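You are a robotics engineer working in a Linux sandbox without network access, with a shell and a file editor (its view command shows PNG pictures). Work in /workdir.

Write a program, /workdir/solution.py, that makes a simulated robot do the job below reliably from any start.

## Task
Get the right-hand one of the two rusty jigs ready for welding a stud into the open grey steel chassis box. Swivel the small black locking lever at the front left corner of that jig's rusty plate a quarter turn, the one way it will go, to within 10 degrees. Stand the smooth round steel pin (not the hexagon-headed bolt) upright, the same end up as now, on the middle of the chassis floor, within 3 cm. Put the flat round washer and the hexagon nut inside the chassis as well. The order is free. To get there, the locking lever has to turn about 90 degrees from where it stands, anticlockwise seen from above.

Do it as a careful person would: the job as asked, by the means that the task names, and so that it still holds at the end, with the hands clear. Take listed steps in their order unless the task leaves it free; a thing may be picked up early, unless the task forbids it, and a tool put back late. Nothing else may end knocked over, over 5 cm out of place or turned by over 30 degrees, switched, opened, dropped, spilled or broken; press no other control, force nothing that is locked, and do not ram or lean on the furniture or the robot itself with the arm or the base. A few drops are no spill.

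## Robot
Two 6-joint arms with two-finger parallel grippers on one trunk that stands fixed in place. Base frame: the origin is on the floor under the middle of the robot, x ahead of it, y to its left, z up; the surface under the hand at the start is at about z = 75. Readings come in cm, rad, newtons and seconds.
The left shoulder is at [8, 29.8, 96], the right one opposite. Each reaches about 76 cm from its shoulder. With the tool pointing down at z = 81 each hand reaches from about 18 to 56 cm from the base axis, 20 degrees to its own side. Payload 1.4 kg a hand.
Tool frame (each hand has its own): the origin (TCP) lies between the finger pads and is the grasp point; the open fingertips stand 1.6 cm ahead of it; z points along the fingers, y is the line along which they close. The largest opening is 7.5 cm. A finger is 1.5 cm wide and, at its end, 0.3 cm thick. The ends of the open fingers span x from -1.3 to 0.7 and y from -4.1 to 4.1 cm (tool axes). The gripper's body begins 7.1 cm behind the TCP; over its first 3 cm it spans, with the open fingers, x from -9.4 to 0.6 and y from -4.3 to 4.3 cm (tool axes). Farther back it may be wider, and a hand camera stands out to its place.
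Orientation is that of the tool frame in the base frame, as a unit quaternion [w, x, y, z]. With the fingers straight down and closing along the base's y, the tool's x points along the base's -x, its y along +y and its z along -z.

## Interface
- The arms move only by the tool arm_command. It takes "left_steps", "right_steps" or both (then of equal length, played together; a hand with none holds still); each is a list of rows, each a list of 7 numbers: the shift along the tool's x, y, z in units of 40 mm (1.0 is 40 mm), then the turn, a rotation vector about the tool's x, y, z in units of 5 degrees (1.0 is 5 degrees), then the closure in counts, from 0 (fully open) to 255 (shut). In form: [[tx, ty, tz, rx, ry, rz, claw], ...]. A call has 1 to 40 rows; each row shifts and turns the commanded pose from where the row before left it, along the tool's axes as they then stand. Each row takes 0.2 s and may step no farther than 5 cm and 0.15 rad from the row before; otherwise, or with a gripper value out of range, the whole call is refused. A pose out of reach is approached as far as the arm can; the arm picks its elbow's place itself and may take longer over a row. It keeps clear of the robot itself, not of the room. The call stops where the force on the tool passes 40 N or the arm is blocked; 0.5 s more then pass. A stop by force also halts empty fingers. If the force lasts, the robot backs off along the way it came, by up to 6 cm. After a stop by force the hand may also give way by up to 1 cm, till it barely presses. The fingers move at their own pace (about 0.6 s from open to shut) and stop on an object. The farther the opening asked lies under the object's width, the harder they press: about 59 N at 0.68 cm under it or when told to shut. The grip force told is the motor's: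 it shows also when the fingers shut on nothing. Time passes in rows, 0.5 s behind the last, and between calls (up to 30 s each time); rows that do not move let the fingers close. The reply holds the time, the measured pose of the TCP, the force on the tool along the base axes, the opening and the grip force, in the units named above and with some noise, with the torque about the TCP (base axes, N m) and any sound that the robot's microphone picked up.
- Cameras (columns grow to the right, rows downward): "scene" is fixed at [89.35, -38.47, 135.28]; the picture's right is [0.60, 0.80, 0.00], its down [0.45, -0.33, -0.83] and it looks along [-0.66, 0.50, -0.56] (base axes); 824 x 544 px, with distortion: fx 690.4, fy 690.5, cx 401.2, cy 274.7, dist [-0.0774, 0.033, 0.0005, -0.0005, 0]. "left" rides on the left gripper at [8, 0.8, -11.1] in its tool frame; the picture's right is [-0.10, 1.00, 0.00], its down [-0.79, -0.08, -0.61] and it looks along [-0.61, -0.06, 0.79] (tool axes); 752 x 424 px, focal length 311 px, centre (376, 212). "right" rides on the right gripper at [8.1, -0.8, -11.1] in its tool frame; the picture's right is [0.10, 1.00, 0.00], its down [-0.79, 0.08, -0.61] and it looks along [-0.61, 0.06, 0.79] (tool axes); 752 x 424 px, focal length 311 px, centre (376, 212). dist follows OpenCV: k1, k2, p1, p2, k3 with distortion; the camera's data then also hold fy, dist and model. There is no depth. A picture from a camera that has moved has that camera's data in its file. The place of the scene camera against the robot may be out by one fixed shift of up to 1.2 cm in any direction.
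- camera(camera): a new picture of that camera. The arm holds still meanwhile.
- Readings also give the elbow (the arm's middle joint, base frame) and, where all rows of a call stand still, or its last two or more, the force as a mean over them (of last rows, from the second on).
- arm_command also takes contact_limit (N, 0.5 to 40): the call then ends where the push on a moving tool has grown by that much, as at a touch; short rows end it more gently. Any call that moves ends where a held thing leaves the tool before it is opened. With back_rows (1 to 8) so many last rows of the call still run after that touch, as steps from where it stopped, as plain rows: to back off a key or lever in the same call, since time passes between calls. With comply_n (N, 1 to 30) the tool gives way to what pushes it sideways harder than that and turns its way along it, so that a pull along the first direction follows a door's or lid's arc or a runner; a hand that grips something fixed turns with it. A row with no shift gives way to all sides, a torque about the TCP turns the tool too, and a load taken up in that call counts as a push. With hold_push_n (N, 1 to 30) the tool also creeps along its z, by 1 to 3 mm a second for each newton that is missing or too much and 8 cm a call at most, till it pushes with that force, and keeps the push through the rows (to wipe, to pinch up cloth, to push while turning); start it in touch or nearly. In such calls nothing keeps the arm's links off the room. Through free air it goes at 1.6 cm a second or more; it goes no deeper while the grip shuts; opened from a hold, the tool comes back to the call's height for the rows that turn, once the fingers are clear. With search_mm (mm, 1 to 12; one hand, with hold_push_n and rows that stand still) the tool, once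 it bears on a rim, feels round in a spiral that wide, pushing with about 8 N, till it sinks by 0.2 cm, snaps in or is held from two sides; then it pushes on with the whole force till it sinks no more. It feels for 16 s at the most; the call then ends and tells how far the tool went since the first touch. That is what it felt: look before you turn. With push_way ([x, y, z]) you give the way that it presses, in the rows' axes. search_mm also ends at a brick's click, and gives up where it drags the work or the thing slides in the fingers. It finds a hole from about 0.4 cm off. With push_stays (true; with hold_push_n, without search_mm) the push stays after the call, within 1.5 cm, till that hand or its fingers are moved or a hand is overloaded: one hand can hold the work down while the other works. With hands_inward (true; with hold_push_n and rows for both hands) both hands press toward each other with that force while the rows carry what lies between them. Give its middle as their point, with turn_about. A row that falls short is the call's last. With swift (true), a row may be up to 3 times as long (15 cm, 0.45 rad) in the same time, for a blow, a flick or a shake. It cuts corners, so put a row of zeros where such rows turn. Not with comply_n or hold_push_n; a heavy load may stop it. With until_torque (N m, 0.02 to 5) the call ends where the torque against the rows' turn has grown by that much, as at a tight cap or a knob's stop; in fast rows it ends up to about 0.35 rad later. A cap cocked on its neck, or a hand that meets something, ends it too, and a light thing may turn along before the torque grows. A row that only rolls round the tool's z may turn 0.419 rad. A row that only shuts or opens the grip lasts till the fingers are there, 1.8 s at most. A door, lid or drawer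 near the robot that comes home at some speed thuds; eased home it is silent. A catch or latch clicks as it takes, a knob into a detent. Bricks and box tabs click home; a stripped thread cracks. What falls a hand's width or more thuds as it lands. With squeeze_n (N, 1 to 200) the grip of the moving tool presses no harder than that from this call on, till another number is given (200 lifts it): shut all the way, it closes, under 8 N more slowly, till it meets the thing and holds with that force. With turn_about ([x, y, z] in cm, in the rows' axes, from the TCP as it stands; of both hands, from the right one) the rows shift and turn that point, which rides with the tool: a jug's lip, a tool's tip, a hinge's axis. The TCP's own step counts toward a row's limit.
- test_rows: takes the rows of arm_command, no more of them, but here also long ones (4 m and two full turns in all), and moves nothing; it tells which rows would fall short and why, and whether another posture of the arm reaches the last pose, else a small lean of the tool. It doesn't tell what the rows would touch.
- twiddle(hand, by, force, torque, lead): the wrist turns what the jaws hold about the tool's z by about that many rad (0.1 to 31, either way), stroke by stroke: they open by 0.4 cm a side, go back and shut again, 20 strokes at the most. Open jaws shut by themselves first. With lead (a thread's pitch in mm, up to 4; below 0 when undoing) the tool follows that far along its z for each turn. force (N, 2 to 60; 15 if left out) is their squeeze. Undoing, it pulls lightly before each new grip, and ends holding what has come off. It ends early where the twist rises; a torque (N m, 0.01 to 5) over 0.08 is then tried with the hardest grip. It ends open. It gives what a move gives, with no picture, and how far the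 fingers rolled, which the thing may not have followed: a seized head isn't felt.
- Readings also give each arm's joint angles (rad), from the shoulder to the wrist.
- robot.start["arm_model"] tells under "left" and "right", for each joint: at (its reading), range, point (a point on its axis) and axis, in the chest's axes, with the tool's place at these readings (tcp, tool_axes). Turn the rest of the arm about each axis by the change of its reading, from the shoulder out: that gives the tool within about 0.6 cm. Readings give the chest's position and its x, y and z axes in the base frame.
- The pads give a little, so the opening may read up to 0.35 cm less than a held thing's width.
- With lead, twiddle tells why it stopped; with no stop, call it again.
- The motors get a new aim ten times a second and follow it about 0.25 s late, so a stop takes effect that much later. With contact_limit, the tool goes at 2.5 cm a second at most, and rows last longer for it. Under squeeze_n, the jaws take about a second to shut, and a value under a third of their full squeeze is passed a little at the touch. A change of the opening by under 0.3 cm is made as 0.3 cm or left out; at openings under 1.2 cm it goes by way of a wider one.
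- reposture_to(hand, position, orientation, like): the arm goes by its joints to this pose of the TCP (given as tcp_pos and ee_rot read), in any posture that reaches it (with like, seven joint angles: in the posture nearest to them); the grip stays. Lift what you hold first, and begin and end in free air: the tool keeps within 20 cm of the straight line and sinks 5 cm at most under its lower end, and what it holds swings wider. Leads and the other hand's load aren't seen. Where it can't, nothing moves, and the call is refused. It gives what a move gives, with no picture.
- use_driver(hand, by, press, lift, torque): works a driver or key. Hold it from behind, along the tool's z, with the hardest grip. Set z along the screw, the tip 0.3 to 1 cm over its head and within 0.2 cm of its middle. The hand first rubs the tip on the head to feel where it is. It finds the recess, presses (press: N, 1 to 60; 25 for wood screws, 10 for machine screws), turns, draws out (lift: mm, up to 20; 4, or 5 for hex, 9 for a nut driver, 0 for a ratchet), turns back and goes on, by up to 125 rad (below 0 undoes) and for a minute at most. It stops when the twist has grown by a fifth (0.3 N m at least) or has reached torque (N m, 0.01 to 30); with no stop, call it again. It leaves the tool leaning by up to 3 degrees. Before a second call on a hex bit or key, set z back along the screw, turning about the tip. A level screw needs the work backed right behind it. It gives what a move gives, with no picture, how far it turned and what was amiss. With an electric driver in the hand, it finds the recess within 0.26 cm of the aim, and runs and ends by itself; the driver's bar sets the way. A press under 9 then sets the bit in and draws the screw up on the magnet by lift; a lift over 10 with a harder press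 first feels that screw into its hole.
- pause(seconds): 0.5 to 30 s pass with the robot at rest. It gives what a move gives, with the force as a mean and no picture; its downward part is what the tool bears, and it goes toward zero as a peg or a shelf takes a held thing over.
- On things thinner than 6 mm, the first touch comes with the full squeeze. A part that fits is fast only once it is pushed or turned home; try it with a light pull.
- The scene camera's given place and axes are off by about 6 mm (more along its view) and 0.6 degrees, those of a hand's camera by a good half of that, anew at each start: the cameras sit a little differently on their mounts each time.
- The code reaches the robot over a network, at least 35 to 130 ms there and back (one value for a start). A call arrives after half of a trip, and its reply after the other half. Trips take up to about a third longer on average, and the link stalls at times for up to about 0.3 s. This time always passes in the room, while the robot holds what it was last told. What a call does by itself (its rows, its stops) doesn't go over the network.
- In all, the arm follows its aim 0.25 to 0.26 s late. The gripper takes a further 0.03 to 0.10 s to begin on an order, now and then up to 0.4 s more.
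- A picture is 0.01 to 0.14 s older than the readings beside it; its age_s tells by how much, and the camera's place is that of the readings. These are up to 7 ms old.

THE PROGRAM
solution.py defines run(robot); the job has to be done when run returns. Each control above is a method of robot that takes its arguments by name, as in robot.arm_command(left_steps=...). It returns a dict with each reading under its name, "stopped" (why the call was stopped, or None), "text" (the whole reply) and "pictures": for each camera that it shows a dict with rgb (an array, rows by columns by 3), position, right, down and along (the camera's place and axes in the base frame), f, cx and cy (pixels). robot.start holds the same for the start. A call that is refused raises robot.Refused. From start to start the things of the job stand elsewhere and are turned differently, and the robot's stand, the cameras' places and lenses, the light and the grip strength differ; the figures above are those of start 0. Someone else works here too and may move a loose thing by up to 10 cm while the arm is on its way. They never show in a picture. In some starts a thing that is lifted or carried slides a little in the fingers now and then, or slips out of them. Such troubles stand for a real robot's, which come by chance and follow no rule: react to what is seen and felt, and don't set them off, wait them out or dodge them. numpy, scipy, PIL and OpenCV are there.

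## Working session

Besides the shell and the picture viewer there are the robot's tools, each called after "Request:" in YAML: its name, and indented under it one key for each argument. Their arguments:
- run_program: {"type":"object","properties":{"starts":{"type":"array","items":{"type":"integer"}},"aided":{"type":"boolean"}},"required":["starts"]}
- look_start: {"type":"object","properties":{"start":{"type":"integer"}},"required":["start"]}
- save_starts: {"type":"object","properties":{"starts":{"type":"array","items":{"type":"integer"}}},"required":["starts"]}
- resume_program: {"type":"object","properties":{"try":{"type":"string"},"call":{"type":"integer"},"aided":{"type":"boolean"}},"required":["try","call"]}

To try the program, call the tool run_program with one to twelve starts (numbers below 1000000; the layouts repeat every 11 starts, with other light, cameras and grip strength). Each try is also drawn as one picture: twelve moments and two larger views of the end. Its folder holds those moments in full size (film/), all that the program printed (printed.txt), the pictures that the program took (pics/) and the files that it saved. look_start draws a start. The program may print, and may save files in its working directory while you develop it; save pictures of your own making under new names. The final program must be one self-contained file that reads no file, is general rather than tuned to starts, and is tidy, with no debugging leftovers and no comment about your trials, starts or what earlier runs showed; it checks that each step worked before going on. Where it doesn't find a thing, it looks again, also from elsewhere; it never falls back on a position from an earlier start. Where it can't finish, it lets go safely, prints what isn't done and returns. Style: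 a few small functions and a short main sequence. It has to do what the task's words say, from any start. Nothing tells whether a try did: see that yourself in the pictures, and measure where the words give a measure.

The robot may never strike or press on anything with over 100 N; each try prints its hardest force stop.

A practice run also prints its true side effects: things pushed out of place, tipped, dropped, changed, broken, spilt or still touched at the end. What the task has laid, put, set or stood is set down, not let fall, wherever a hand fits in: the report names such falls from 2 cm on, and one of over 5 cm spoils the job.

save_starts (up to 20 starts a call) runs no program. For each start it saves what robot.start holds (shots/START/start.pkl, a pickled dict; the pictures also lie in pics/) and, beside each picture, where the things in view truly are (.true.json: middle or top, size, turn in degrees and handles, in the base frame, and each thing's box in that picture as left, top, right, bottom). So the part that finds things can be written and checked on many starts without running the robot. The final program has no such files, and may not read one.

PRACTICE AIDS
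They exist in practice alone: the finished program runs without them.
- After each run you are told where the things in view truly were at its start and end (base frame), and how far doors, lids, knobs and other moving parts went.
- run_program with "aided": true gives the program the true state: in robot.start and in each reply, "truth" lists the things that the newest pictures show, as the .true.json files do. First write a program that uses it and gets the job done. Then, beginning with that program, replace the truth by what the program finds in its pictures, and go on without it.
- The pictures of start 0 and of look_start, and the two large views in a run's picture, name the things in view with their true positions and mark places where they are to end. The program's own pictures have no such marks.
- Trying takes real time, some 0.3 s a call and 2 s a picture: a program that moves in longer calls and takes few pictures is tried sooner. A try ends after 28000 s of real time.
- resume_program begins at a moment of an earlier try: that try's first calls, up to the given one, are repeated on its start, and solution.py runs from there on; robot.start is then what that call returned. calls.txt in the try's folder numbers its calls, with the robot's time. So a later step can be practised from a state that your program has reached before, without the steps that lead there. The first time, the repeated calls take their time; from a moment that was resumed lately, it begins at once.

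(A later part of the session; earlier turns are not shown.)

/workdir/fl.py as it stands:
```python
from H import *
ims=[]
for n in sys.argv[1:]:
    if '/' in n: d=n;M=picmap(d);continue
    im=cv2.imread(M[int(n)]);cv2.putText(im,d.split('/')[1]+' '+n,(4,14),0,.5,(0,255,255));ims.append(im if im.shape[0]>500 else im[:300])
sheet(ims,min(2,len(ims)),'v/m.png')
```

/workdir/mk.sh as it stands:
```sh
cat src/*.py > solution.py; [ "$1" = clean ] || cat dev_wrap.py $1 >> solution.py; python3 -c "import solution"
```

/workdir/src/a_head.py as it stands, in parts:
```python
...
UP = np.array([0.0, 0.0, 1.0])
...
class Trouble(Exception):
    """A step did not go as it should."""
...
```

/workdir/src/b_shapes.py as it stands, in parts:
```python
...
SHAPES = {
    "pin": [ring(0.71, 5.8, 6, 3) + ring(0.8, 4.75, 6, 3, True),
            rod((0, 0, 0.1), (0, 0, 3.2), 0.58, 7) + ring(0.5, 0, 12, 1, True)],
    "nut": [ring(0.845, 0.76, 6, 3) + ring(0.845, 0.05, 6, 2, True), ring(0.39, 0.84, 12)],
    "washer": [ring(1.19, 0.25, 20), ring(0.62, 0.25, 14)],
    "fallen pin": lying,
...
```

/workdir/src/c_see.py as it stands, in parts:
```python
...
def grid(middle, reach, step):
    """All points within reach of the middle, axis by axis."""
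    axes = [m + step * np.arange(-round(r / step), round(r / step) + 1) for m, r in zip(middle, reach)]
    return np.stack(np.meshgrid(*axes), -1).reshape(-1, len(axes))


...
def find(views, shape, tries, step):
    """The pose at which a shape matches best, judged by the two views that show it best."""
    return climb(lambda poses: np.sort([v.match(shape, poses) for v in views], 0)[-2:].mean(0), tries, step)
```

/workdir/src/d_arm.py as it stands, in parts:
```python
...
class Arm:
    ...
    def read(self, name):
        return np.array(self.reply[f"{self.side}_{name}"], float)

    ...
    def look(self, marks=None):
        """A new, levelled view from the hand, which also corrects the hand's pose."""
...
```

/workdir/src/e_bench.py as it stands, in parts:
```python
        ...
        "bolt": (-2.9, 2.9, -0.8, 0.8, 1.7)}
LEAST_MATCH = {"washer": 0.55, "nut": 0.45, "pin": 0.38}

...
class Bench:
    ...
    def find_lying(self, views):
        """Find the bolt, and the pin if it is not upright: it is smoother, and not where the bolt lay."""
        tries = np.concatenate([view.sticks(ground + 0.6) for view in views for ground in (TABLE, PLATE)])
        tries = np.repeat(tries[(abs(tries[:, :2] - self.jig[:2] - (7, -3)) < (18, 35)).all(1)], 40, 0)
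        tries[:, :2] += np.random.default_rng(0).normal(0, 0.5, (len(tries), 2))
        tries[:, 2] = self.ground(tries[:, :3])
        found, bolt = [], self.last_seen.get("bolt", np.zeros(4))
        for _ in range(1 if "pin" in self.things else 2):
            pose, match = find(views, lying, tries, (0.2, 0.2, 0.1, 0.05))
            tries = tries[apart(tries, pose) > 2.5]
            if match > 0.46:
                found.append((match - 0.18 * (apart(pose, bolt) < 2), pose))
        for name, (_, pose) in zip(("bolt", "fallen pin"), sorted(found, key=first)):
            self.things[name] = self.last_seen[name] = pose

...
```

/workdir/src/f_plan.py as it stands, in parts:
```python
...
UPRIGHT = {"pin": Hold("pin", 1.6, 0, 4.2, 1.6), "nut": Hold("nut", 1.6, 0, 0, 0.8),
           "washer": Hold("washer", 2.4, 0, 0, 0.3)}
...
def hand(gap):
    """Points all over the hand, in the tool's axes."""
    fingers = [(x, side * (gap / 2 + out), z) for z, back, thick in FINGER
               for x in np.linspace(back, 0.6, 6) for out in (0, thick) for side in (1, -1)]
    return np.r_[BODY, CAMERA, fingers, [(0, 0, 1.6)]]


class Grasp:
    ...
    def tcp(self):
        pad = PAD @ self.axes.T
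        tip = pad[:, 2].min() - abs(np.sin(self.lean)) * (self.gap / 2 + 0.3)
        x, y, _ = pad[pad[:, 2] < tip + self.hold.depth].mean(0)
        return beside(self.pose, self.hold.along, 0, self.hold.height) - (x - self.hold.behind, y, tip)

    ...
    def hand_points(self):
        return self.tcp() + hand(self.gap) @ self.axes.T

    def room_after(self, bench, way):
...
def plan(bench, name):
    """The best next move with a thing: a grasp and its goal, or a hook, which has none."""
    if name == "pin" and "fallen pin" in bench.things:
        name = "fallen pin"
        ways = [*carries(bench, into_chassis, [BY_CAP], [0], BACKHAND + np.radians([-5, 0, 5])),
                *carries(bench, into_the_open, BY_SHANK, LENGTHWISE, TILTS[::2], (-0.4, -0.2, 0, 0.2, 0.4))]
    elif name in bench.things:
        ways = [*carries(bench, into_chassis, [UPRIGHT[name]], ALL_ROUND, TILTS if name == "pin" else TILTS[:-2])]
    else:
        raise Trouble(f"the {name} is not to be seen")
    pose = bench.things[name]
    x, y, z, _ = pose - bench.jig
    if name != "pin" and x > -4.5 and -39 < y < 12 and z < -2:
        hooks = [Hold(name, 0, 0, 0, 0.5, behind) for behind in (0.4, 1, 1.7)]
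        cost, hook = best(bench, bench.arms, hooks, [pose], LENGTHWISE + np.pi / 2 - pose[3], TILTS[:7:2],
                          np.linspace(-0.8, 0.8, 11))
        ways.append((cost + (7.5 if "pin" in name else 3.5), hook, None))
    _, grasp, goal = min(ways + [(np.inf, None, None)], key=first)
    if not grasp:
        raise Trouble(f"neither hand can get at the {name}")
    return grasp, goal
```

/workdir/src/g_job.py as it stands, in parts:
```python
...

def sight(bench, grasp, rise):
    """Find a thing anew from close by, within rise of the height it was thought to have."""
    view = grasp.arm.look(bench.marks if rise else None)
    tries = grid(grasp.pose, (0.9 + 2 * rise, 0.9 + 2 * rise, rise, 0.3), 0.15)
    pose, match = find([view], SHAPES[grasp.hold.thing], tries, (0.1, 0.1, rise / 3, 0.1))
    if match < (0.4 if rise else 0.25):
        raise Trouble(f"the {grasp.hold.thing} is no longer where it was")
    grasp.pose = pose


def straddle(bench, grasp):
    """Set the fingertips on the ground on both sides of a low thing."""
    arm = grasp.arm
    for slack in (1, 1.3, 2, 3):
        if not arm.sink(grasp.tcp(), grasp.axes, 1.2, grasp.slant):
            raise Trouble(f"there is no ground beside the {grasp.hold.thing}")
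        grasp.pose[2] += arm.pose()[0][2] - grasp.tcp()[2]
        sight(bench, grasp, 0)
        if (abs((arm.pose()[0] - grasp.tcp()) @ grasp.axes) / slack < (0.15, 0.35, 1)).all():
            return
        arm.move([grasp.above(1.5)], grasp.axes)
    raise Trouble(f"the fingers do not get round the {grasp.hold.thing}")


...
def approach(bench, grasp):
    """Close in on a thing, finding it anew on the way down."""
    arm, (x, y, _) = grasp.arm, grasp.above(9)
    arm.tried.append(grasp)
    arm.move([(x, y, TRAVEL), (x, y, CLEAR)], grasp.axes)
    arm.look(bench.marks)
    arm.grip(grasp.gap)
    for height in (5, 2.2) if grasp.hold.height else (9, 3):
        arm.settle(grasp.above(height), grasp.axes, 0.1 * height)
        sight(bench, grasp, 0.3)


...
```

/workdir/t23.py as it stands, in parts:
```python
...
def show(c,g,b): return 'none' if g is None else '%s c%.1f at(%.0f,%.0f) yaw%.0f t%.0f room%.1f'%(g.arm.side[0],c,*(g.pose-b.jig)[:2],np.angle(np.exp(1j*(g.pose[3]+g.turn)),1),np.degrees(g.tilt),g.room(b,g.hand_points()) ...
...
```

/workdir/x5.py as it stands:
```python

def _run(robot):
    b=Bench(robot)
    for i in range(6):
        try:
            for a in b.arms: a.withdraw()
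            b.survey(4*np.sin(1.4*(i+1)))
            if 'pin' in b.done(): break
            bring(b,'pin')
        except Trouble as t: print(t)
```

View /workdir/v/m.png

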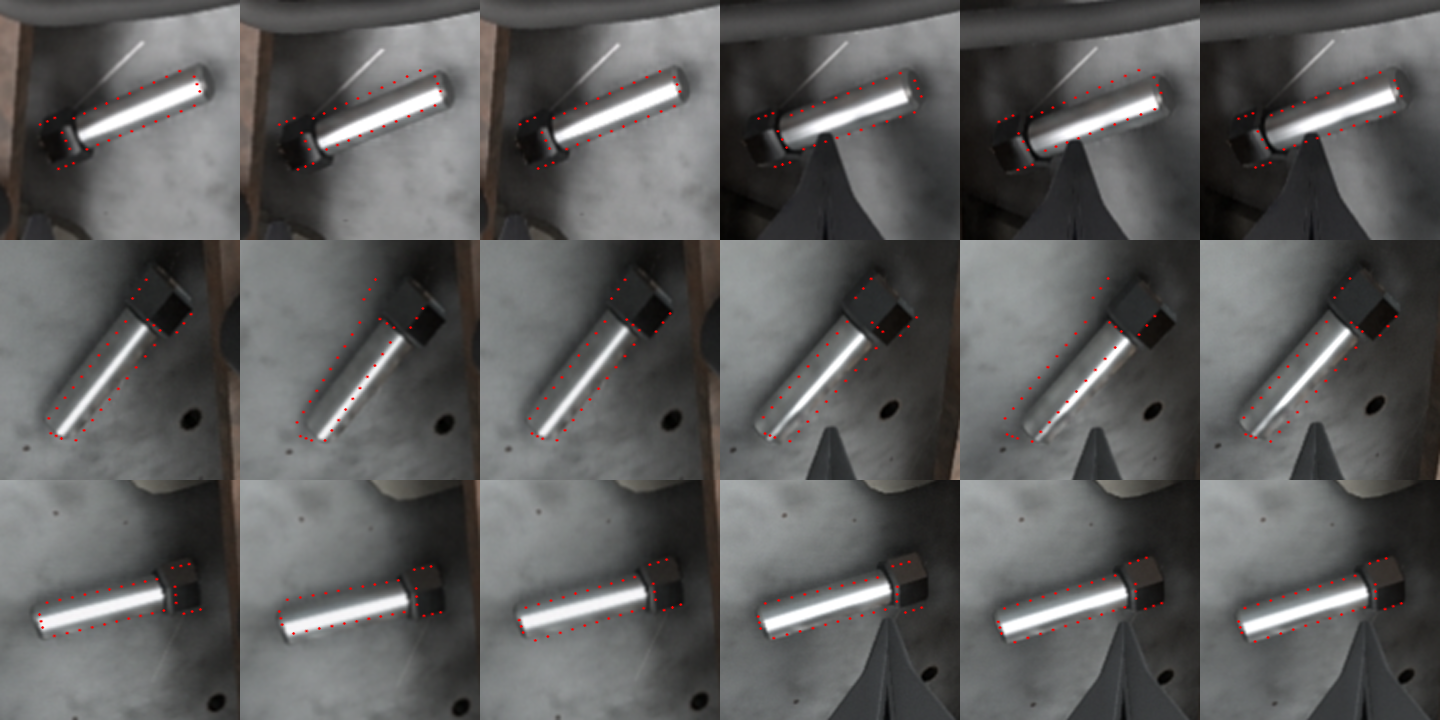

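```bash
cd /workdir; python3 - <<'E'
import re
def sub(f,a,b):
    s=open(f).read();assert a in s,(f,a);open(f,'w').write(s.replace(a,b))
sub('src/e_bench.py','"pin": 0.38}','"pin": 0.46}')
sub('src/e_bench.py','(0.2, 0.2, 0.1, 0.05))','(0.2, 0.2, 0, 0.05))')
sub('src/f_plan.py','(7.5 if "pin" in name else 3.5)','(10 if "pin" in name else 3.5)')
sub('src/g_job.py','''def sight(bench, grasp, rise):
    """Find a thing anew from close by, within rise of the height it was thought to have."""
    view = grasp.arm.look(bench.marks if rise else None)
    tries = grid(grasp.pose, (0.9 + 2 * rise, 0.9 + 2 * rise, rise, 0.3), 0.15)
    pose, match = find([view], SHAPES[grasp.hold.thing], tries, (0.1, 0.1, rise / 3, 0.1))
    if match < (0.4 if rise else 0.25):
        raise Trouble(f"the {grasp.hold.thing} is no longer where it was")
    grasp.pose = pose
''','''def sight(grasp, view, reach, rise, least):
    """Find a thing anew from close by, within reach of its place and rise of its height."""
    tries = grid(grasp.pose, (reach, reach, rise, 0.3), 0.15)
    pose, match = find([view], SHAPES[grasp.hold.thing], tries, (0.1, 0.1, rise / 3, 0.1))
    if match < least:
        raise Trouble(f"the {grasp.hold.thing} is no longer where it was")
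    grasp.pose = pose
''')
sub('src/g_job.py','sight(bench, grasp, 0)\n','sight(grasp, arm.look(), reach=0.9, rise=0, least=0.25)\n')
sub('src/g_job.py','sight(bench, grasp, 0.3)\n','sight(grasp, arm.look(bench.marks), reach=1.5, rise=0.3 * (grasp.hold.thing in UPRIGHT), least=0.4)\n')
E
sh mk.sh x5.py
```

```text
(no output)
```

Request:
resume_program:
  try: "015_start109"
  call: 44
  aided: true

```text
start 109: the program ran to its end; ended at 964 s after 312 calls; force stops 0; side effects: stop pin tipped; stop pin was dropped, not set down; stop pin was let fall 7 cm into its place; picture: runs/023_start109/film.png
truly, at the start (base frame, cm): locking lever middle [29.8, 8.1, 82.6], turned to 0.0 degrees (shut 0.0, open 90.0); stop pin middle [24.4, 3.7, 77.9], turned 47.0 degrees; steel chassis middle [44.5, -6.5, 84.6], turned -90.0 degrees; washer middle [24.5, 29.1, 75.1], turned -157.0 degrees; nut middle [22.8, 14.9, 75.4], turned -169.0 degrees; right swing clamp arm middle [42.6, -27.4, 90.5], turned to 0.0 degrees (shut 0.0, open 90.0); right swing clamp rod middle [46.6, -27.4, 87.3], slid to 0.0 (shut 0.0, open 1.2); start box lead middle [21.5, -36.0, 74.4]; left swing clamp arm middle [43.5, 15.0, 91.7], turned to 0.0 degrees (shut 0.0, open 90.0); left swing clamp rod middle [41.2, 15.0, 87.5], slid to 0.0 (shut 0.0, open 3.0); air tube offcut middle [39.2, -43.8, 75.3], turned -90.0 degrees; steel strip middle [50.4, -41.7, 75.1], turned -72.0 degrees; bolt middle [23.0, -6.6, 75.9], turned -90.0 degrees; red start button middle [46.1, -54.2, 82.8], slid to -0.0 (shut 0.0, open 0.4); start button box middle [45.4, -53.5, 78.9], turned -48.0 degrees; earth lead middle [20.9, -0.9, 67.6]
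truly, at the end (base frame, cm): locking lever middle [29.8, 8.1, 82.6], turned to 0.0 degrees (shut 0.0, open 90.0); stop pin middle [26.7, 5.1, 75.7], turned 121.0 degrees; steel chassis middle [44.5, -6.5, 84.6], turned -90.0 degrees; washer middle [24.5, 29.1, 75.1], turned -157.0 degrees; nut middle [22.8, 14.9, 75.4], turned -169.0 degrees; bolt middle [23.0, -6.6, 75.9], turned -90.0 degrees; earth lead middle [20.9, -0.9, 67.6]; left swing clamp rod middle [41.2, 15.0, 87.5], slid to 0.0 (shut 0.0, open 3.0); left swing clamp arm middle [43.5, 15.0, 91.7], turned to 0.0 degrees (shut 0.0, open 90.0); foot switch middle [28.6, 49.6, 79.3], turned -90.0 degrees; pedal lead middle [20.6, 33.9, 66.1]; rear jig near clamp rod middle [47.9, 47.1, 88.3], slid to 0.0 (shut 0.0, open 2.5); rear jig near clamp arm middle [47.9, 49.4, 92.7], turned to 0.0 degrees (shut 0.0, open 90.0); right swing clamp arm middle [42.6, -27.4, 90.5], turned to 0.0 degrees (shut 0.0, open 90.0); right swing clamp rod middle [46.6, -27.4, 87.3], slid to 0.0 (shut 0.0, open 1.2); start box lead middle [21.5, -36.0, 74.4]
truly, parts that move: locking lever turns from 0 (shut) to 90 (open) degrees: 0 at the start, 0 to 0 on the way, 0 at the end; right swing clamp arm turns from 0 (shut) to 90 (open) degrees: 0 at the start, 0 to 0 on the way, 0 at the end; right swing clamp rod slides from 0 (shut) to 12 (open) mm: 0 at the start, 0 to 0 on the way, 0 at the end; left swing clamp arm turns from 0 (shut) to 90 (open) degrees: 0 at the start, 0 to 0 on the way, 0 at the end; left swing clamp rod slides from 0 (shut) to 30 (open) mm: 0 at the start, 0 to 0 on the way, 0 at the end; red start button slides from 0 (shut) to 4 (open) mm: -0 at the start, -0 to -0 on the way, -0 at the end; rear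 jig near clamp rod slides from 0 (shut) to 25 (open) mm: 0 at the start, 0 to 0 on the way, 0 at the end; rear jig near clamp arm turns from 0 (shut) to 90 (open) degrees: 0 at the start, 0 to 0 on the way, 0 at the end
the fallen pin is no longer where it was
the left arm was stopped: out of reach
the fallen pin is no longer where it was
the left arm was stopped: out of reach
the right arm was stopped: out of reach
```

```bash
cd /workdir; grep -vE "find (JIG|nut|washer|CHASSIS|HANDLE|FINGERS)" runs/023_start109/log.txt | awk '/PLAN/{p=1} p{print} /PRINT/{p=0}' | cut -c1-230
```

```text
 43 PLAN left fallen pin a-1.2 b0.0 at [-2.68 -2.17 -5.    0.63] yaw-114 turn210 tilt10 lean0.2 room0.3 cost 4.2 -> left fallen pin a-1.2 b0.0 at [-7.   18.   -5.   -1.57] yaw90 turn180 tilt10 lean0.0 room0.8
 45 align [ 0.38  0.09 -0.02] 0.26
 45 look left tcp [25.73  5.53 94.38] shift [ 0.61  0.72 -0.07] twist [ 1.65  0.97 -0.17]
 46 grip 2.45 -> 2.42 0.0 [25.73  5.5  94.37]
 47   steer [25.29  5.3  85.95] off [ 0.15 -0.13  0.09] [ 0.3 -0.1 -0.2] F [1.3 0.6 1.3]
 48 align [-0.09  0.14 -0.22] 0.35
 48 look left tcp [25.34  5.32 85.82] shift [ 0.52  0.86 -0.29] twist [0.81 1.39 0.15]
 48 find fallen pin [26.91  4.91 75.    0.63] 0.88 
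 49   steer [25.29  4.81 79.95] off [0.   0.08 0.02] [ 0.2 -0.3  0.2] F [-0.5 -0.7  1.8]
 50 align [ 0.03  0.03 -0.06] 0.24
 50 look left tcp [25.32  4.92 79.9 ] shift [ 0.55  0.89 -0.36] twist [0.36 1.67 0.37]
 50 find fallen pin [26.69  4.73 75.    0.64] 0.45 
 51   steer [25.3   4.51 78.72] off [ 0.02 -0.08  0.11] [-0.2 -0.1  0. ] F [-1.9  2.4  0.7]
 52   steer [25.42  4.46 78.08] off [ 0.09  0.02 -0.06] [-0.   0.1  0.2] F [-1.3  0.   1.6]
 53   steer [25.51  4.42 77.59] off [ 0.05 -0.02  0.03] [-0.2 -0.1 -0. ] F [0.2 0.  0.6]
 54   steer [25.56  4.4  77.35] off [-0.05 -0.03  0.01] [ 0.1  0.1 -0.2] F [-1.5  3.8  1. ]
 55   steer [25.59  4.38 77.16] off [ 0.02  0.07 -0.05] [-0.   0.2  0.1] F [-1.5  1.8  1.5]
 56   steer [25.64  4.36 76.91] off [0.02 0.08 0.03] [0.2 0.1 0.2] F [-1.5  2.5  2.1]
 57   steer [25.67  4.35 76.74] off [ 0.07 -0.02  0.09] [ 0.  -0.1 -0. ] F [-1.8  2.5  2. ]
 58   steer [25.69  4.34 76.63] off [ 0.01 -0.04  0.18] [-0.1 -0.1 -0. ] F [-2.1  1.7  6.4]
 58 sink True
 59 look left tcp [25.7   4.3  76.81] shift [ 0.55  0.89 -0.36] twist [0.7  1.61 0.31]
 59 find fallen pin [26.53  4.75 74.86  0.85] -0.09 
 59 PRINT the fallen pin is no longer where it was
100 PLAN left fallen pin a0.0 b0.0 at [-2.43 -2.01 -5.    0.64] yaw-159 turn165 tilt0 lean0.2 room0.0 cost 7.0 -> left fallen pin a0.0 b0.0 at [-7.   18.   -5.   -1.57] yaw90 turn180 tilt0 lean0.0 room0.9
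102 align [ 0.16  0.12 -0.14] 0.37
102 look left tcp [27.43  6.64 94.14] shift [ 0.4   0.66 -0.26] twist [ 1.41  0.21 -0.02]
103 grip 2.45 -> 2.48 0.2 [27.45  6.66 94.12]
104   steer [27.18  6.47 85.87] off [ 0.05 -0.13  0.16] [ 0.3 -0.3 -0. ] F [-0.2 -0.4  1.1]
105 align [ 0.03  0.05 -0.06] 0.27
105 look left tcp [27.26  6.38 85.97] shift [ 0.42  0.71 -0.32] twist [1.42 0.23 0.09]
105 find fallen pin [26.77  4.78 75.    0.62] 0.47 
106 TEXT left hand out of reach, approached as far as the arm can: row 10 (row 10: the arm would meet the robot's body; short by 0.5 cm and 0.0 rad)
106 PRINT the left arm was stopped: out of reach
147 PLAN left fallen pin a-1.2 b0.0 at [-2.46 -1.92 -5.    0.65] yaw-112 turn210 tilt10 lean0.2 room0.3 cost 5.4 -> left fallen pin a-1.2 b0.0 at [-7.   18.   -5.   -1.57] yaw90 turn180 tilt10 lean0.0 room0.7
149 align [ 0.36  0.03 -0.31] 0.25
149 look left tcp [25.83  4.96 93.77] shift [ 0.63  0.51 -0.4 ] twist [ 1.72  1.   -0.12]
150 grip 2.45 -> 2.48 0.0 [25.79  4.94 93.72]
151   steer [25.43  5.22 85.95] off [-0.32  0.11 -0.41] [0.5 0.8 0.2] F [-0.3  3.3  1.9]
152 align [-0.22  0.08  0.09] 0.37
152 look left tcp [24.89  5.41 85.63] shift [ 0.41  0.59 -0.3 ] twist [0.65 1.41 0.25]
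152 find fallen pin [27.    4.73 75.    0.64] 0.89 
153   steer [25.37  4.6  79.95] off [-0.06  0.15 -0.07] [0.4 0.1 0.3] F [ 0.2 -0.6  1.8]
154 align [-0.01 -0.01 -0.01] 0.24
154 look left tcp [25.3   4.74 79.87] shift [ 0.4   0.58 -0.31] twist [0.66 1.57 0.23]
154 find fallen pin [26.57  4.35 75.    0.65] 0.54 
155   steer [25.19  4.12 78.7 ] off [-0.13  0.03 -0.39] [0.2 0.4 0.3] F [-1.   3.2  2.5]
156   steer [25.36  4.04 77.76] off [-0.17  0.29 -0.3 ] [0.6 0.6 0.4] F [-0.6 -0.4  2.2]
157   steer [25.46  4.01 77.26] off [-0.11  0.1  -0.15] [0.3 0.3 0. ] F [-2.   1.2  2.1]
158   steer [25.52  3.98 76.91] off [-0.04  0.01 -0.02] [0.  0.1 0.1] F [-1.4  0.7  3.1]
159   steer [25.56  3.96 76.69] off [-0.06  0.04  0.18] [ 0.1  0.  -0. ] F [-1.1  0.3  6.7]
159 sink True
160 look left tcp [25.5   4.   76.87] shift [ 0.4   0.58 -0.31] twist [0.62 1.6  0.53]
160 find fallen pin [26.39  4.5  74.92  0.84] -0.27 
160 PRINT the fallen pin is no longer where it was
201 PLAN right fallen pin a0.0 b1.0 at [-2.73 -2.25 -5.    0.63] yaw90 turn54 tilt0 lean-0.5 room0.9 cost 1.6 -> None
203 align [ 0.4  -0.27 -0.73] 0.41
203 look right tcp [25.79  4.51 93.56] shift [ 0.42 -1.48 -1.01] twist [-3.11  1.98 -2.14]
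204 grip 0.0 -> 0.0 38.5 [25.86  4.47 93.32]
205   steer [25.09  4.88 85.56] off [-0.05  0.13  0.06] [0.3 0.3 0.4] F [ 0.7 -0.6  1.6]
206 align [ 0.4  -0.08 -0.17] 0.26
206 look right tcp [25.45  4.93 85.45] shift [ 0.83 -1.57 -1.18] twist [-2.87  2.19 -2.17]
206 find fallen pin [27.35  5.22 75.    0.65] 1.01 
207   steer [26.15  5.13 79.56] off [ 0.23 -0.22 -0.15] [-0.4 -0.3 -0.4] F [-1.3 -0.6  1.8]
208   steer [26.15  5.13 79.56] off [ 0.06 -0.02 -0.23] [-0.1 -0.1  0.1] F [ 0.4 -1.   1.2]
209 align [-0.06 -0.21  0.2 ] 0.21
209 look right tcp [26.14  4.91 79.53] shift [ 0.76 -1.77 -0.98] twist [-2.96  2.29 -2.16]
209 find fallen pin [27.11  5.06 75.    0.65] 0.96 
210   steer [26.54  4.98 78.34] off [ 0.2  -0.11  0.09] [ 0.   0.  -0.4] F [-0.4 -0.7  1.7]
211   steer [26.89  4.98 77.68] off [ 0.16 -0.18  0.06] [-0.1  0.  -0.4] F [-1.5 -2.7  1.5]
212   steer [27.1   4.98 77.27] off [0.16 0.09 0.44] [ 0.3 -0.6 -0. ] F [-1.7 -3.7  4. ]
214 sink True
217 grip 7.5 -> 7.5 0.0 [20.09 30.05 99.79]
220 grip 0.6 -> 0.59 0.0 [25.67  4.62 80.5 ]
224 TRUTH stop pin {'centre': [26.7, 5.1, 75.7], 'size': [1.9, 1.6, 5.8], 'yaw': 121.0, 'tilt': 87, 'foot_top_z': [74.4, 77.1]}
224 look left tcp [20.78 11.63 99.63] shift [0. 0. 0.] twist [-1.2   0.41  0.06]
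226 look left tcp [21.06 26.51 99.79] shift [0. 0. 0.] twist [-0.38  0.85  0.17]
229 look right tcp [21.33 -6.58 99.77] shift [0. 0. 0.] twist [ 0.27  3.38 -0.75]
231 look right tcp [ 21.53 -21.44 100.15] shift [0. 0. 0.] twist [-1.46  3.25 -0.87]
233 align [ 0.29  0.67 -0.21] 0.65
233 align [0.06 0.18 0.  ] 0.69
233 align [-0.07 -0.99 -0.17] 0.72
233 align [-0.23 -0.19 -0.01] 0.69
233 align [-0.73  1.04 -1.  ] 0.5
235 align [ 0.25  0.72 -0.14] 0.4
235 look left tcp [37.96  2.96 99.72] shift [ 0.25  0.72 -0.14] twist [-0.56  1.37  0.04]
238 align [-0.02 -0.93 -0.11] 0.5
238 look right tcp [ 37.54 -10.04  99.98] shift [-0.02 -0.93 -0.11] twist [-2.81  2.5  -0.56]
239 find pin [ 56.63 -28.47  79.99   1.06] 0.29 [0.33 0.25 0.01 0.02 0.01 0.04 0.05]
241 align [-0.24 -0.76  0.27] 0.37
241 look left tcp [25.59 31.14 89.34] shift [ 0.02 -0.04  0.13] twist [-0.17  1.13  0.06]
243 align [ 0.05  0.37 -0.09] 0.4
243 look left tcp [25.72 22.15 88.87] shift [0.07 0.33 0.04] twist [-0.79  0.91 -0.07]
245 align [ 0.13  0.29 -0.19] 0.44
245 look left tcp [26.06 12.04 88.9 ] shift [ 0.2   0.61 -0.15] twist [-1.41  0.17  0.02]
246 grip 7.5 -> 7.5 0.0 [26.05 12.05 88.89]
250 align [-0.02  0.52 -0.18] 0.3
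250 look right tcp [ 26.38 -19.41  89.05] shift [-0.04 -0.41 -0.29] twist [-1.84  2.89 -0.66]
252 align [-0.07 -0.35  0.16] 0.44
252 look right tcp [ 26.49 -10.27  89.46] shift [-0.11 -0.76 -0.14] twist [-0.37  3.42 -0.65]
254 align [ 0.26 -0.4  -0.17] 0.54
254 look right tcp [26.76 -0.39 89.12] shift [ 0.15 -1.16 -0.31] twist [ 0.56  3.32 -0.69]
255 grip 7.5 -> 7.44 0.1 [26.75 -0.4  89.11]
257 find pin [ 39.96 -11.24  80.16   0.85] 0.33 [0.06 0.31 0.03 0.01 0.02 0.07 0.01 0.01 0.34 0.05 0.02 0.04 0.01]
257 find fallen pin [27.07  5.54 75.    0.63] 0.93 [ 0.62 -0.35  0.93  0.52 -1.76 -1.76  0.21 -1.76 -1.76  0.43  0.51  0.76  0.93]
257 find fallen pin [23.05 -6.39 75.    1.57] 0.74 [ 0.57  0.6   0.47  0.58  0.32 -1.76 -1.76 -1.76 -1.76  0.73  0.52  0.51  0.75]
257 PLAN left fallen pin a-1.2 b0.0 at [-2.74 -1.87 -5.    0.63] yaw-114 turn210 tilt10 lean0.2 room0.4 cost 5.4 -> left fallen pin a-1.2 b0.0 at [-7.   18.   -5.   -1.57] yaw90 turn180 tilt10 lean0.0 room0.7
259 align [ 0.46  0.07 -0.17] 0.25
259 look left tcp [25.7   5.48 93.87] shift [ 0.66  0.68 -0.33] twist [ 1.74  0.83 -0.14]
260 grip 2.45 -> 2.48 0.1 [25.64  5.49 93.72]
261   steer [25.17  5.56 85.95] off [ 0.04 -0.18 -0.22] [-0.1  0.2  0.2] F [ 2.5 -1.1  1.3]
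262 align [-0.18  0.16  0.01] 0.37
262 look left tcp [25.02  5.54 85.74] shift [ 0.47  0.84 -0.32] twist [0.86 1.41 0.17]
262 find fallen pin [26.54  4.95 75.    0.63] 0.94 
263   steer [24.91  4.85 79.95] off [ 0.   -0.1  -0.16] [0.4 0.2 0.5] F [ 0.2 -0.1  2.9]
264 align [ 0.09  0.05 -0.02] 0.23
264 look left tcp [25.01  4.8  79.77] shift [ 0.57  0.89 -0.34] twist [0.43 1.69 0.26]
264 find fallen pin [26.36  4.76 75.    0.63] 0.54 
265 TEXT left hand out of reach, approached as far as the arm can: row 2 (row 2: the arm would meet the robot's body; short by 0.6 cm and 0.0 rad)
265 PRINT the left arm was stopped: out of reach
306 PLAN right fallen pin a-1.2 b0.0 at [-2.77 -1.94 -5.    0.63] yaw66 turn30 tilt30 lean-0.2 room0.1 cost 5.7 -> right fallen pin a-1.2 b0.0 at [ -7.   -24.    -5.     1.57] yaw90 turn0 tilt30 lean0.0 room0.6
308 align [ 0.33  0.04 -0.72] 0.37
308 look right tcp [25.73  4.64 93.58] shift [ 0.39 -1.14 -1.05] twist [-2.51  2.88 -1.64]
309 grip 2.45 -> 2.42 0.0 [25.72  4.55 93.46]
310   steer [24.81  4.76 85.96] off [0.21 0.16 0.25] [ 0.4 -0.   0.3] F [ 0.3 -0.1  1.8]
311 align [ 0.22 -0.02 -0.07] 0.29
311 look right tcp [25.23  4.9  86.14] shift [ 0.6  -1.16 -1.12] twist [-2.64  2.89 -1.68]
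311 find fallen pin [26.94  5.67 75.    0.6 ] 0.9 
312 TEXT right hand out of reach, approached as far as the arm can: row 11 (row 11: the arm would meet the robot's body; short by 0.7 cm and 0.0 rad)
312 PRINT the right arm was stopped: out of reach
```

```bash
cd /workdir; python3 fl.py runs/023_start109 48 50 59 105 160 311; cat t22.py | head -40
```

```text
from H import *
import H
from multiprocessing import Pool
def gfind(views, shape, tries, step):
    return climb(lambda poses: np.sqrt(np.sort([v.match(shape, poses) for v in views], 0)[-2:].clip(0.01)).mean(0)**2, tries, step)
def hfind(views, shape, tries, step):
    return climb(lambda poses: np.exp(np.log(np.sort([v.match(shape, poses) for v in views], 0)[-2:].clip(0.01)).mean(0)), tries, step)
def job(a):
  d,lim=a;out=[]
  for n,b,views in surveys('runs/'+d,lim):
    s='%s %d'%(d,n)
    for f in (find,hfind):
      tries=np.concatenate([v.sticks(h+.6) for v in views for h in (TABLE,PLATE)])
      tries=tries[(abs(within(b.jig,tries[:,:3])[:,:2]-(7,-3))<(18,35)).all(1)]
      tries=np.repeat(tries,40,0);tries[:,:2]+=np.random.default_rng(0).normal(0,.5,(len(tries),2));tries[:,2]=b.ground(tries[:,:3])
      s+=' ||'
      for k in range(3):
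        p,m=f(views,lying,tries,(.2,.2,.1,.05))
        tries=tries[apart(tries,p)>2.5]
        s+=' (%.0f,%.0f,%.0f) %.2f'%(*(p-b.jig)[:3],m)
    out.append(s)
  return out
if __name__=='__main__':
  with Pool(6) as P:
    for o in P.map(job,(('015_start107',4),('015_start109',4),('015_start100',2),('015_start108',2),('015_start101',1),('015_start106',2),*((f'008_start{i}',1) for i in (0,1,2,3,4,6,7,8,9,10)))): print('\n'.join(o))
```

View /workdir/v/m.png

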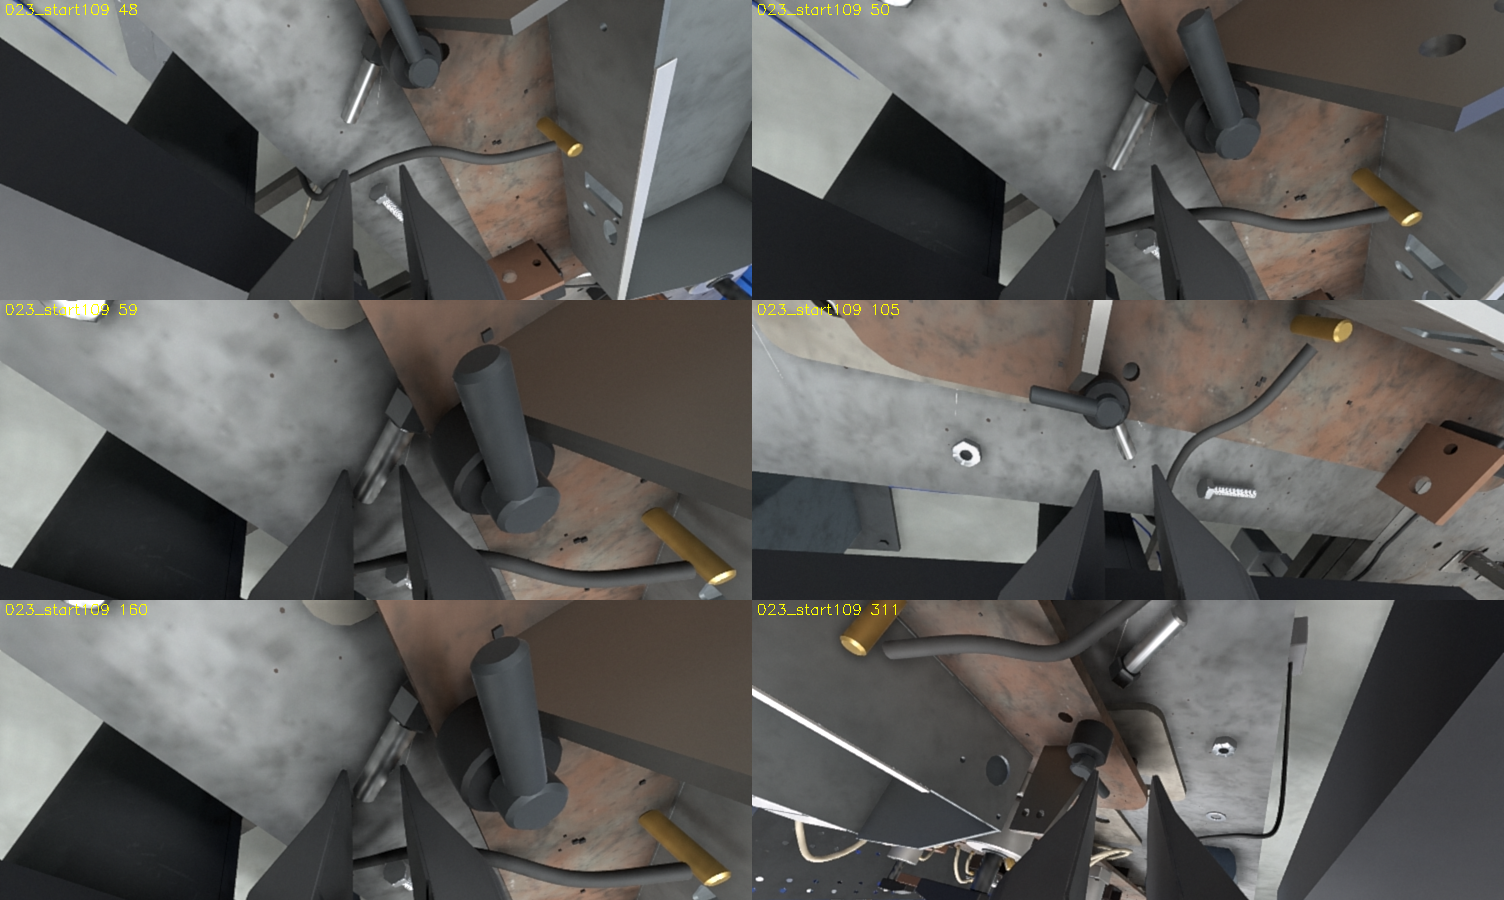

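```bash
cd /workdir; cat > ed.py <<'E'
def sub(f,a,b):
    f='src/'+[x for x in __import__('os').listdir('src') if x[0]==f][0]
    s=open(f).read();assert s.count(a)==1,(f,a,s.count(a));open(f,'w').write(s.replace(a,b))
def between(f,a,z,b):
    f='src/'+[x for x in __import__('os').listdir('src') if x[0]==f][0]
    s=open(f).read();i=s.index(a);j=s.index(z,i);open(f,'w').write(s[:i]+b+s[j:])
E
python3 - <<'E'
from ed import *
between('g','def sight(','def straddle','''def sight(bench, grasp, aloft):
    """Find a thing anew from close by. The hand may shade the streak on a lying pin, so that need not show."""
    thing, view = grasp.hold.thing, grasp.arm.look(bench.marks if aloft else None)
    reach, rise, least = (1.5, 0.3, 0.4) if aloft else (0.9, 0, 0.25)
    if thing == "fallen pin":
        rise, least = 0, 0.75
    tries = grid(grasp.pose, (reach, reach, rise, 0.3), 0.15)
    pose, match = find([view], SHAPES[thing], tries, (0.1, 0.1, rise / 3, 0.1))
    if match > least:
        grasp.pose = pose
    elif thing != "fallen pin":
        raise Trouble(f"the {thing} is no longer where it was")


''')
sub('g','sight(grasp, arm.look(), reach=0.9, rise=0, least=0.25)','sight(bench, grasp, aloft=False)')
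sub('g','sight(grasp, arm.look(bench.marks), reach=1.5, rise=0.3 * (grasp.hold.thing in UPRIGHT), least=0.4)','sight(bench, grasp, aloft=True)')
sub('f','''        return self.tcp() + hand(self.gap) @ self.axes.T
''','''        points = self.tcp() + hand(self.gap) @ self.axes.T
        return np.r_[points, points + 2.5 * (UP + self.slant)] if self.lean else points
''')
E
sh mk.sh x5.py
```

```text
(no output)
```

Request:
resume_program:
  try: "015_start107"
  call: 44
  aided: true

```text
start 107: the program ran to its end; ended at 1033 s after 377 calls; force stops 0; side effects: stop pin tipped; stop pin on the floor; bolt was pushed out of place; bolt is still touched; stop pin was dropped, not set down; picture: runs/024_start107/film.png
truly, at the start (base frame, cm): locking lever middle [34.8, 13.1, 82.6], turned to 0.0 degrees (shut 0.0, open 90.0); stop pin middle [29.5, 19.5, 77.9], turned 22.0 degrees; steel chassis middle [49.5, -1.5, 84.6], turned -90.0 degrees; washer middle [37.8, 33.7, 75.1], turned 135.0 degrees; nut middle [25.7, 23.9, 75.4], turned 82.0 degrees; right swing clamp arm middle [47.6, -22.4, 90.5], turned to 0.0 degrees (shut 0.0, open 90.0); right swing clamp rod middle [51.6, -22.4, 87.3], slid to 0.0 (shut 0.0, open 1.2); air tube offcut middle [44.2, -38.8, 75.3], turned -90.0 degrees; start box lead middle [26.5, -31.0, 74.4]; steel strip middle [55.4, -36.7, 75.1], turned -72.0 degrees; red start button middle [51.1, -49.2, 82.8], slid to -0.0 (shut 0.0, open 0.4); start button box middle [50.4, -48.5, 78.9], turned -48.0 degrees; left swing clamp arm middle [48.5, 20.0, 91.7], turned to 0.0 degrees (shut 0.0, open 90.0); left swing clamp rod middle [46.2, 20.0, 87.5], slid to 0.0 (shut 0.0, open 3.0); bolt middle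 [28.0, -2.9, 75.9], turned -90.0 degrees; hammer middle [47.8, -72.0, 76.5], turned -105.0 degrees
truly, at the end (base frame, cm): locking lever middle [34.8, 13.1, 82.6], turned to 0.0 degrees (shut 0.0, open 90.0); stop pin middle [-10.0, 46.5, 0.7], turned 25.0 degrees; steel chassis middle [49.5, -1.5, 84.6], turned -90.0 degrees; washer middle [37.8, 33.7, 75.1], turned 135.0 degrees; nut middle [25.2, 24.4, 75.4], turned 76.0 degrees; bolt middle [28.3, 33.8, 75.6], turned 92.0 degrees; pedal lead middle [25.6, 38.9, 66.1]; left swing clamp rod middle [46.2, 20.0, 87.5], slid to 0.0 (shut 0.0, open 3.0); foot switch middle [33.6, 54.6, 79.3], turned -90.0 degrees; start box lead middle [26.5, -31.0, 74.4]; left swing clamp arm middle [48.5, 20.0, 91.7], turned to 0.0 degrees (shut 0.0, open 90.0); earth lead middle [25.9, 4.1, 67.6]; right swing clamp arm middle [47.6, -22.4, 90.5], turned to 0.0 degrees (shut 0.0, open 90.0); right swing clamp rod middle [51.6, -22.4, 87.3], slid to 0.0 (shut 0.0, open 1.2); air tube offcut middle [44.2, -38.8, 75.3], turned -90.0 degrees; steel strip middle [55.4, -36.7, 75.1], turned -72.0 degrees
truly, parts that move: locking lever turns from 0 (shut) to 90 (open) degrees: 0 at the start, 0 to 0 on the way, 0 at the end; right swing clamp arm turns from 0 (shut) to 90 (open) degrees: 0 at the start, 0 to 0 on the way, 0 at the end; right swing clamp rod slides from 0 (shut) to 12 (open) mm: 0 at the start, 0 to 0 on the way, 0 at the end; red start button slides from 0 (shut) to 4 (open) mm: -0 at the start, -0 to -0 on the way, -0 at the end; left swing clamp arm turns from 0 (shut) to 90 (open) degrees: 0 at the start, 0 to 0 on the way, 0 at the end; left swing clamp rod slides from 0 (shut) to 30 (open) mm: 0 at the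 start, 0 to 0 on the way, 0 at the end; rear jig near clamp rod slides from 0 (shut) to 25 (open) mm: 0 at the start, 0 to 0 on the way, 0 at the end; rear jig near clamp arm turns from 0 (shut) to 90 (open) degrees: 0 at the start, 0 to 0 on the way, 0 at the end
the left arm was stopped: stopped in row 7 (left hand): the held thing left the tool; the commanded pose is now the measured one
the left arm was stopped: stopped in row 13 (left hand): the held thing left the tool; the commanded pose is now the measured one
the left arm was stopped: stopped in row 6 (left hand): the held thing left the tool; the commanded pose is now the measured one
the left arm was stopped: stopped in row 5 (left hand): the held thing left the tool; the commanded pose is now the measured one
the fingers missed the fallen pin
```

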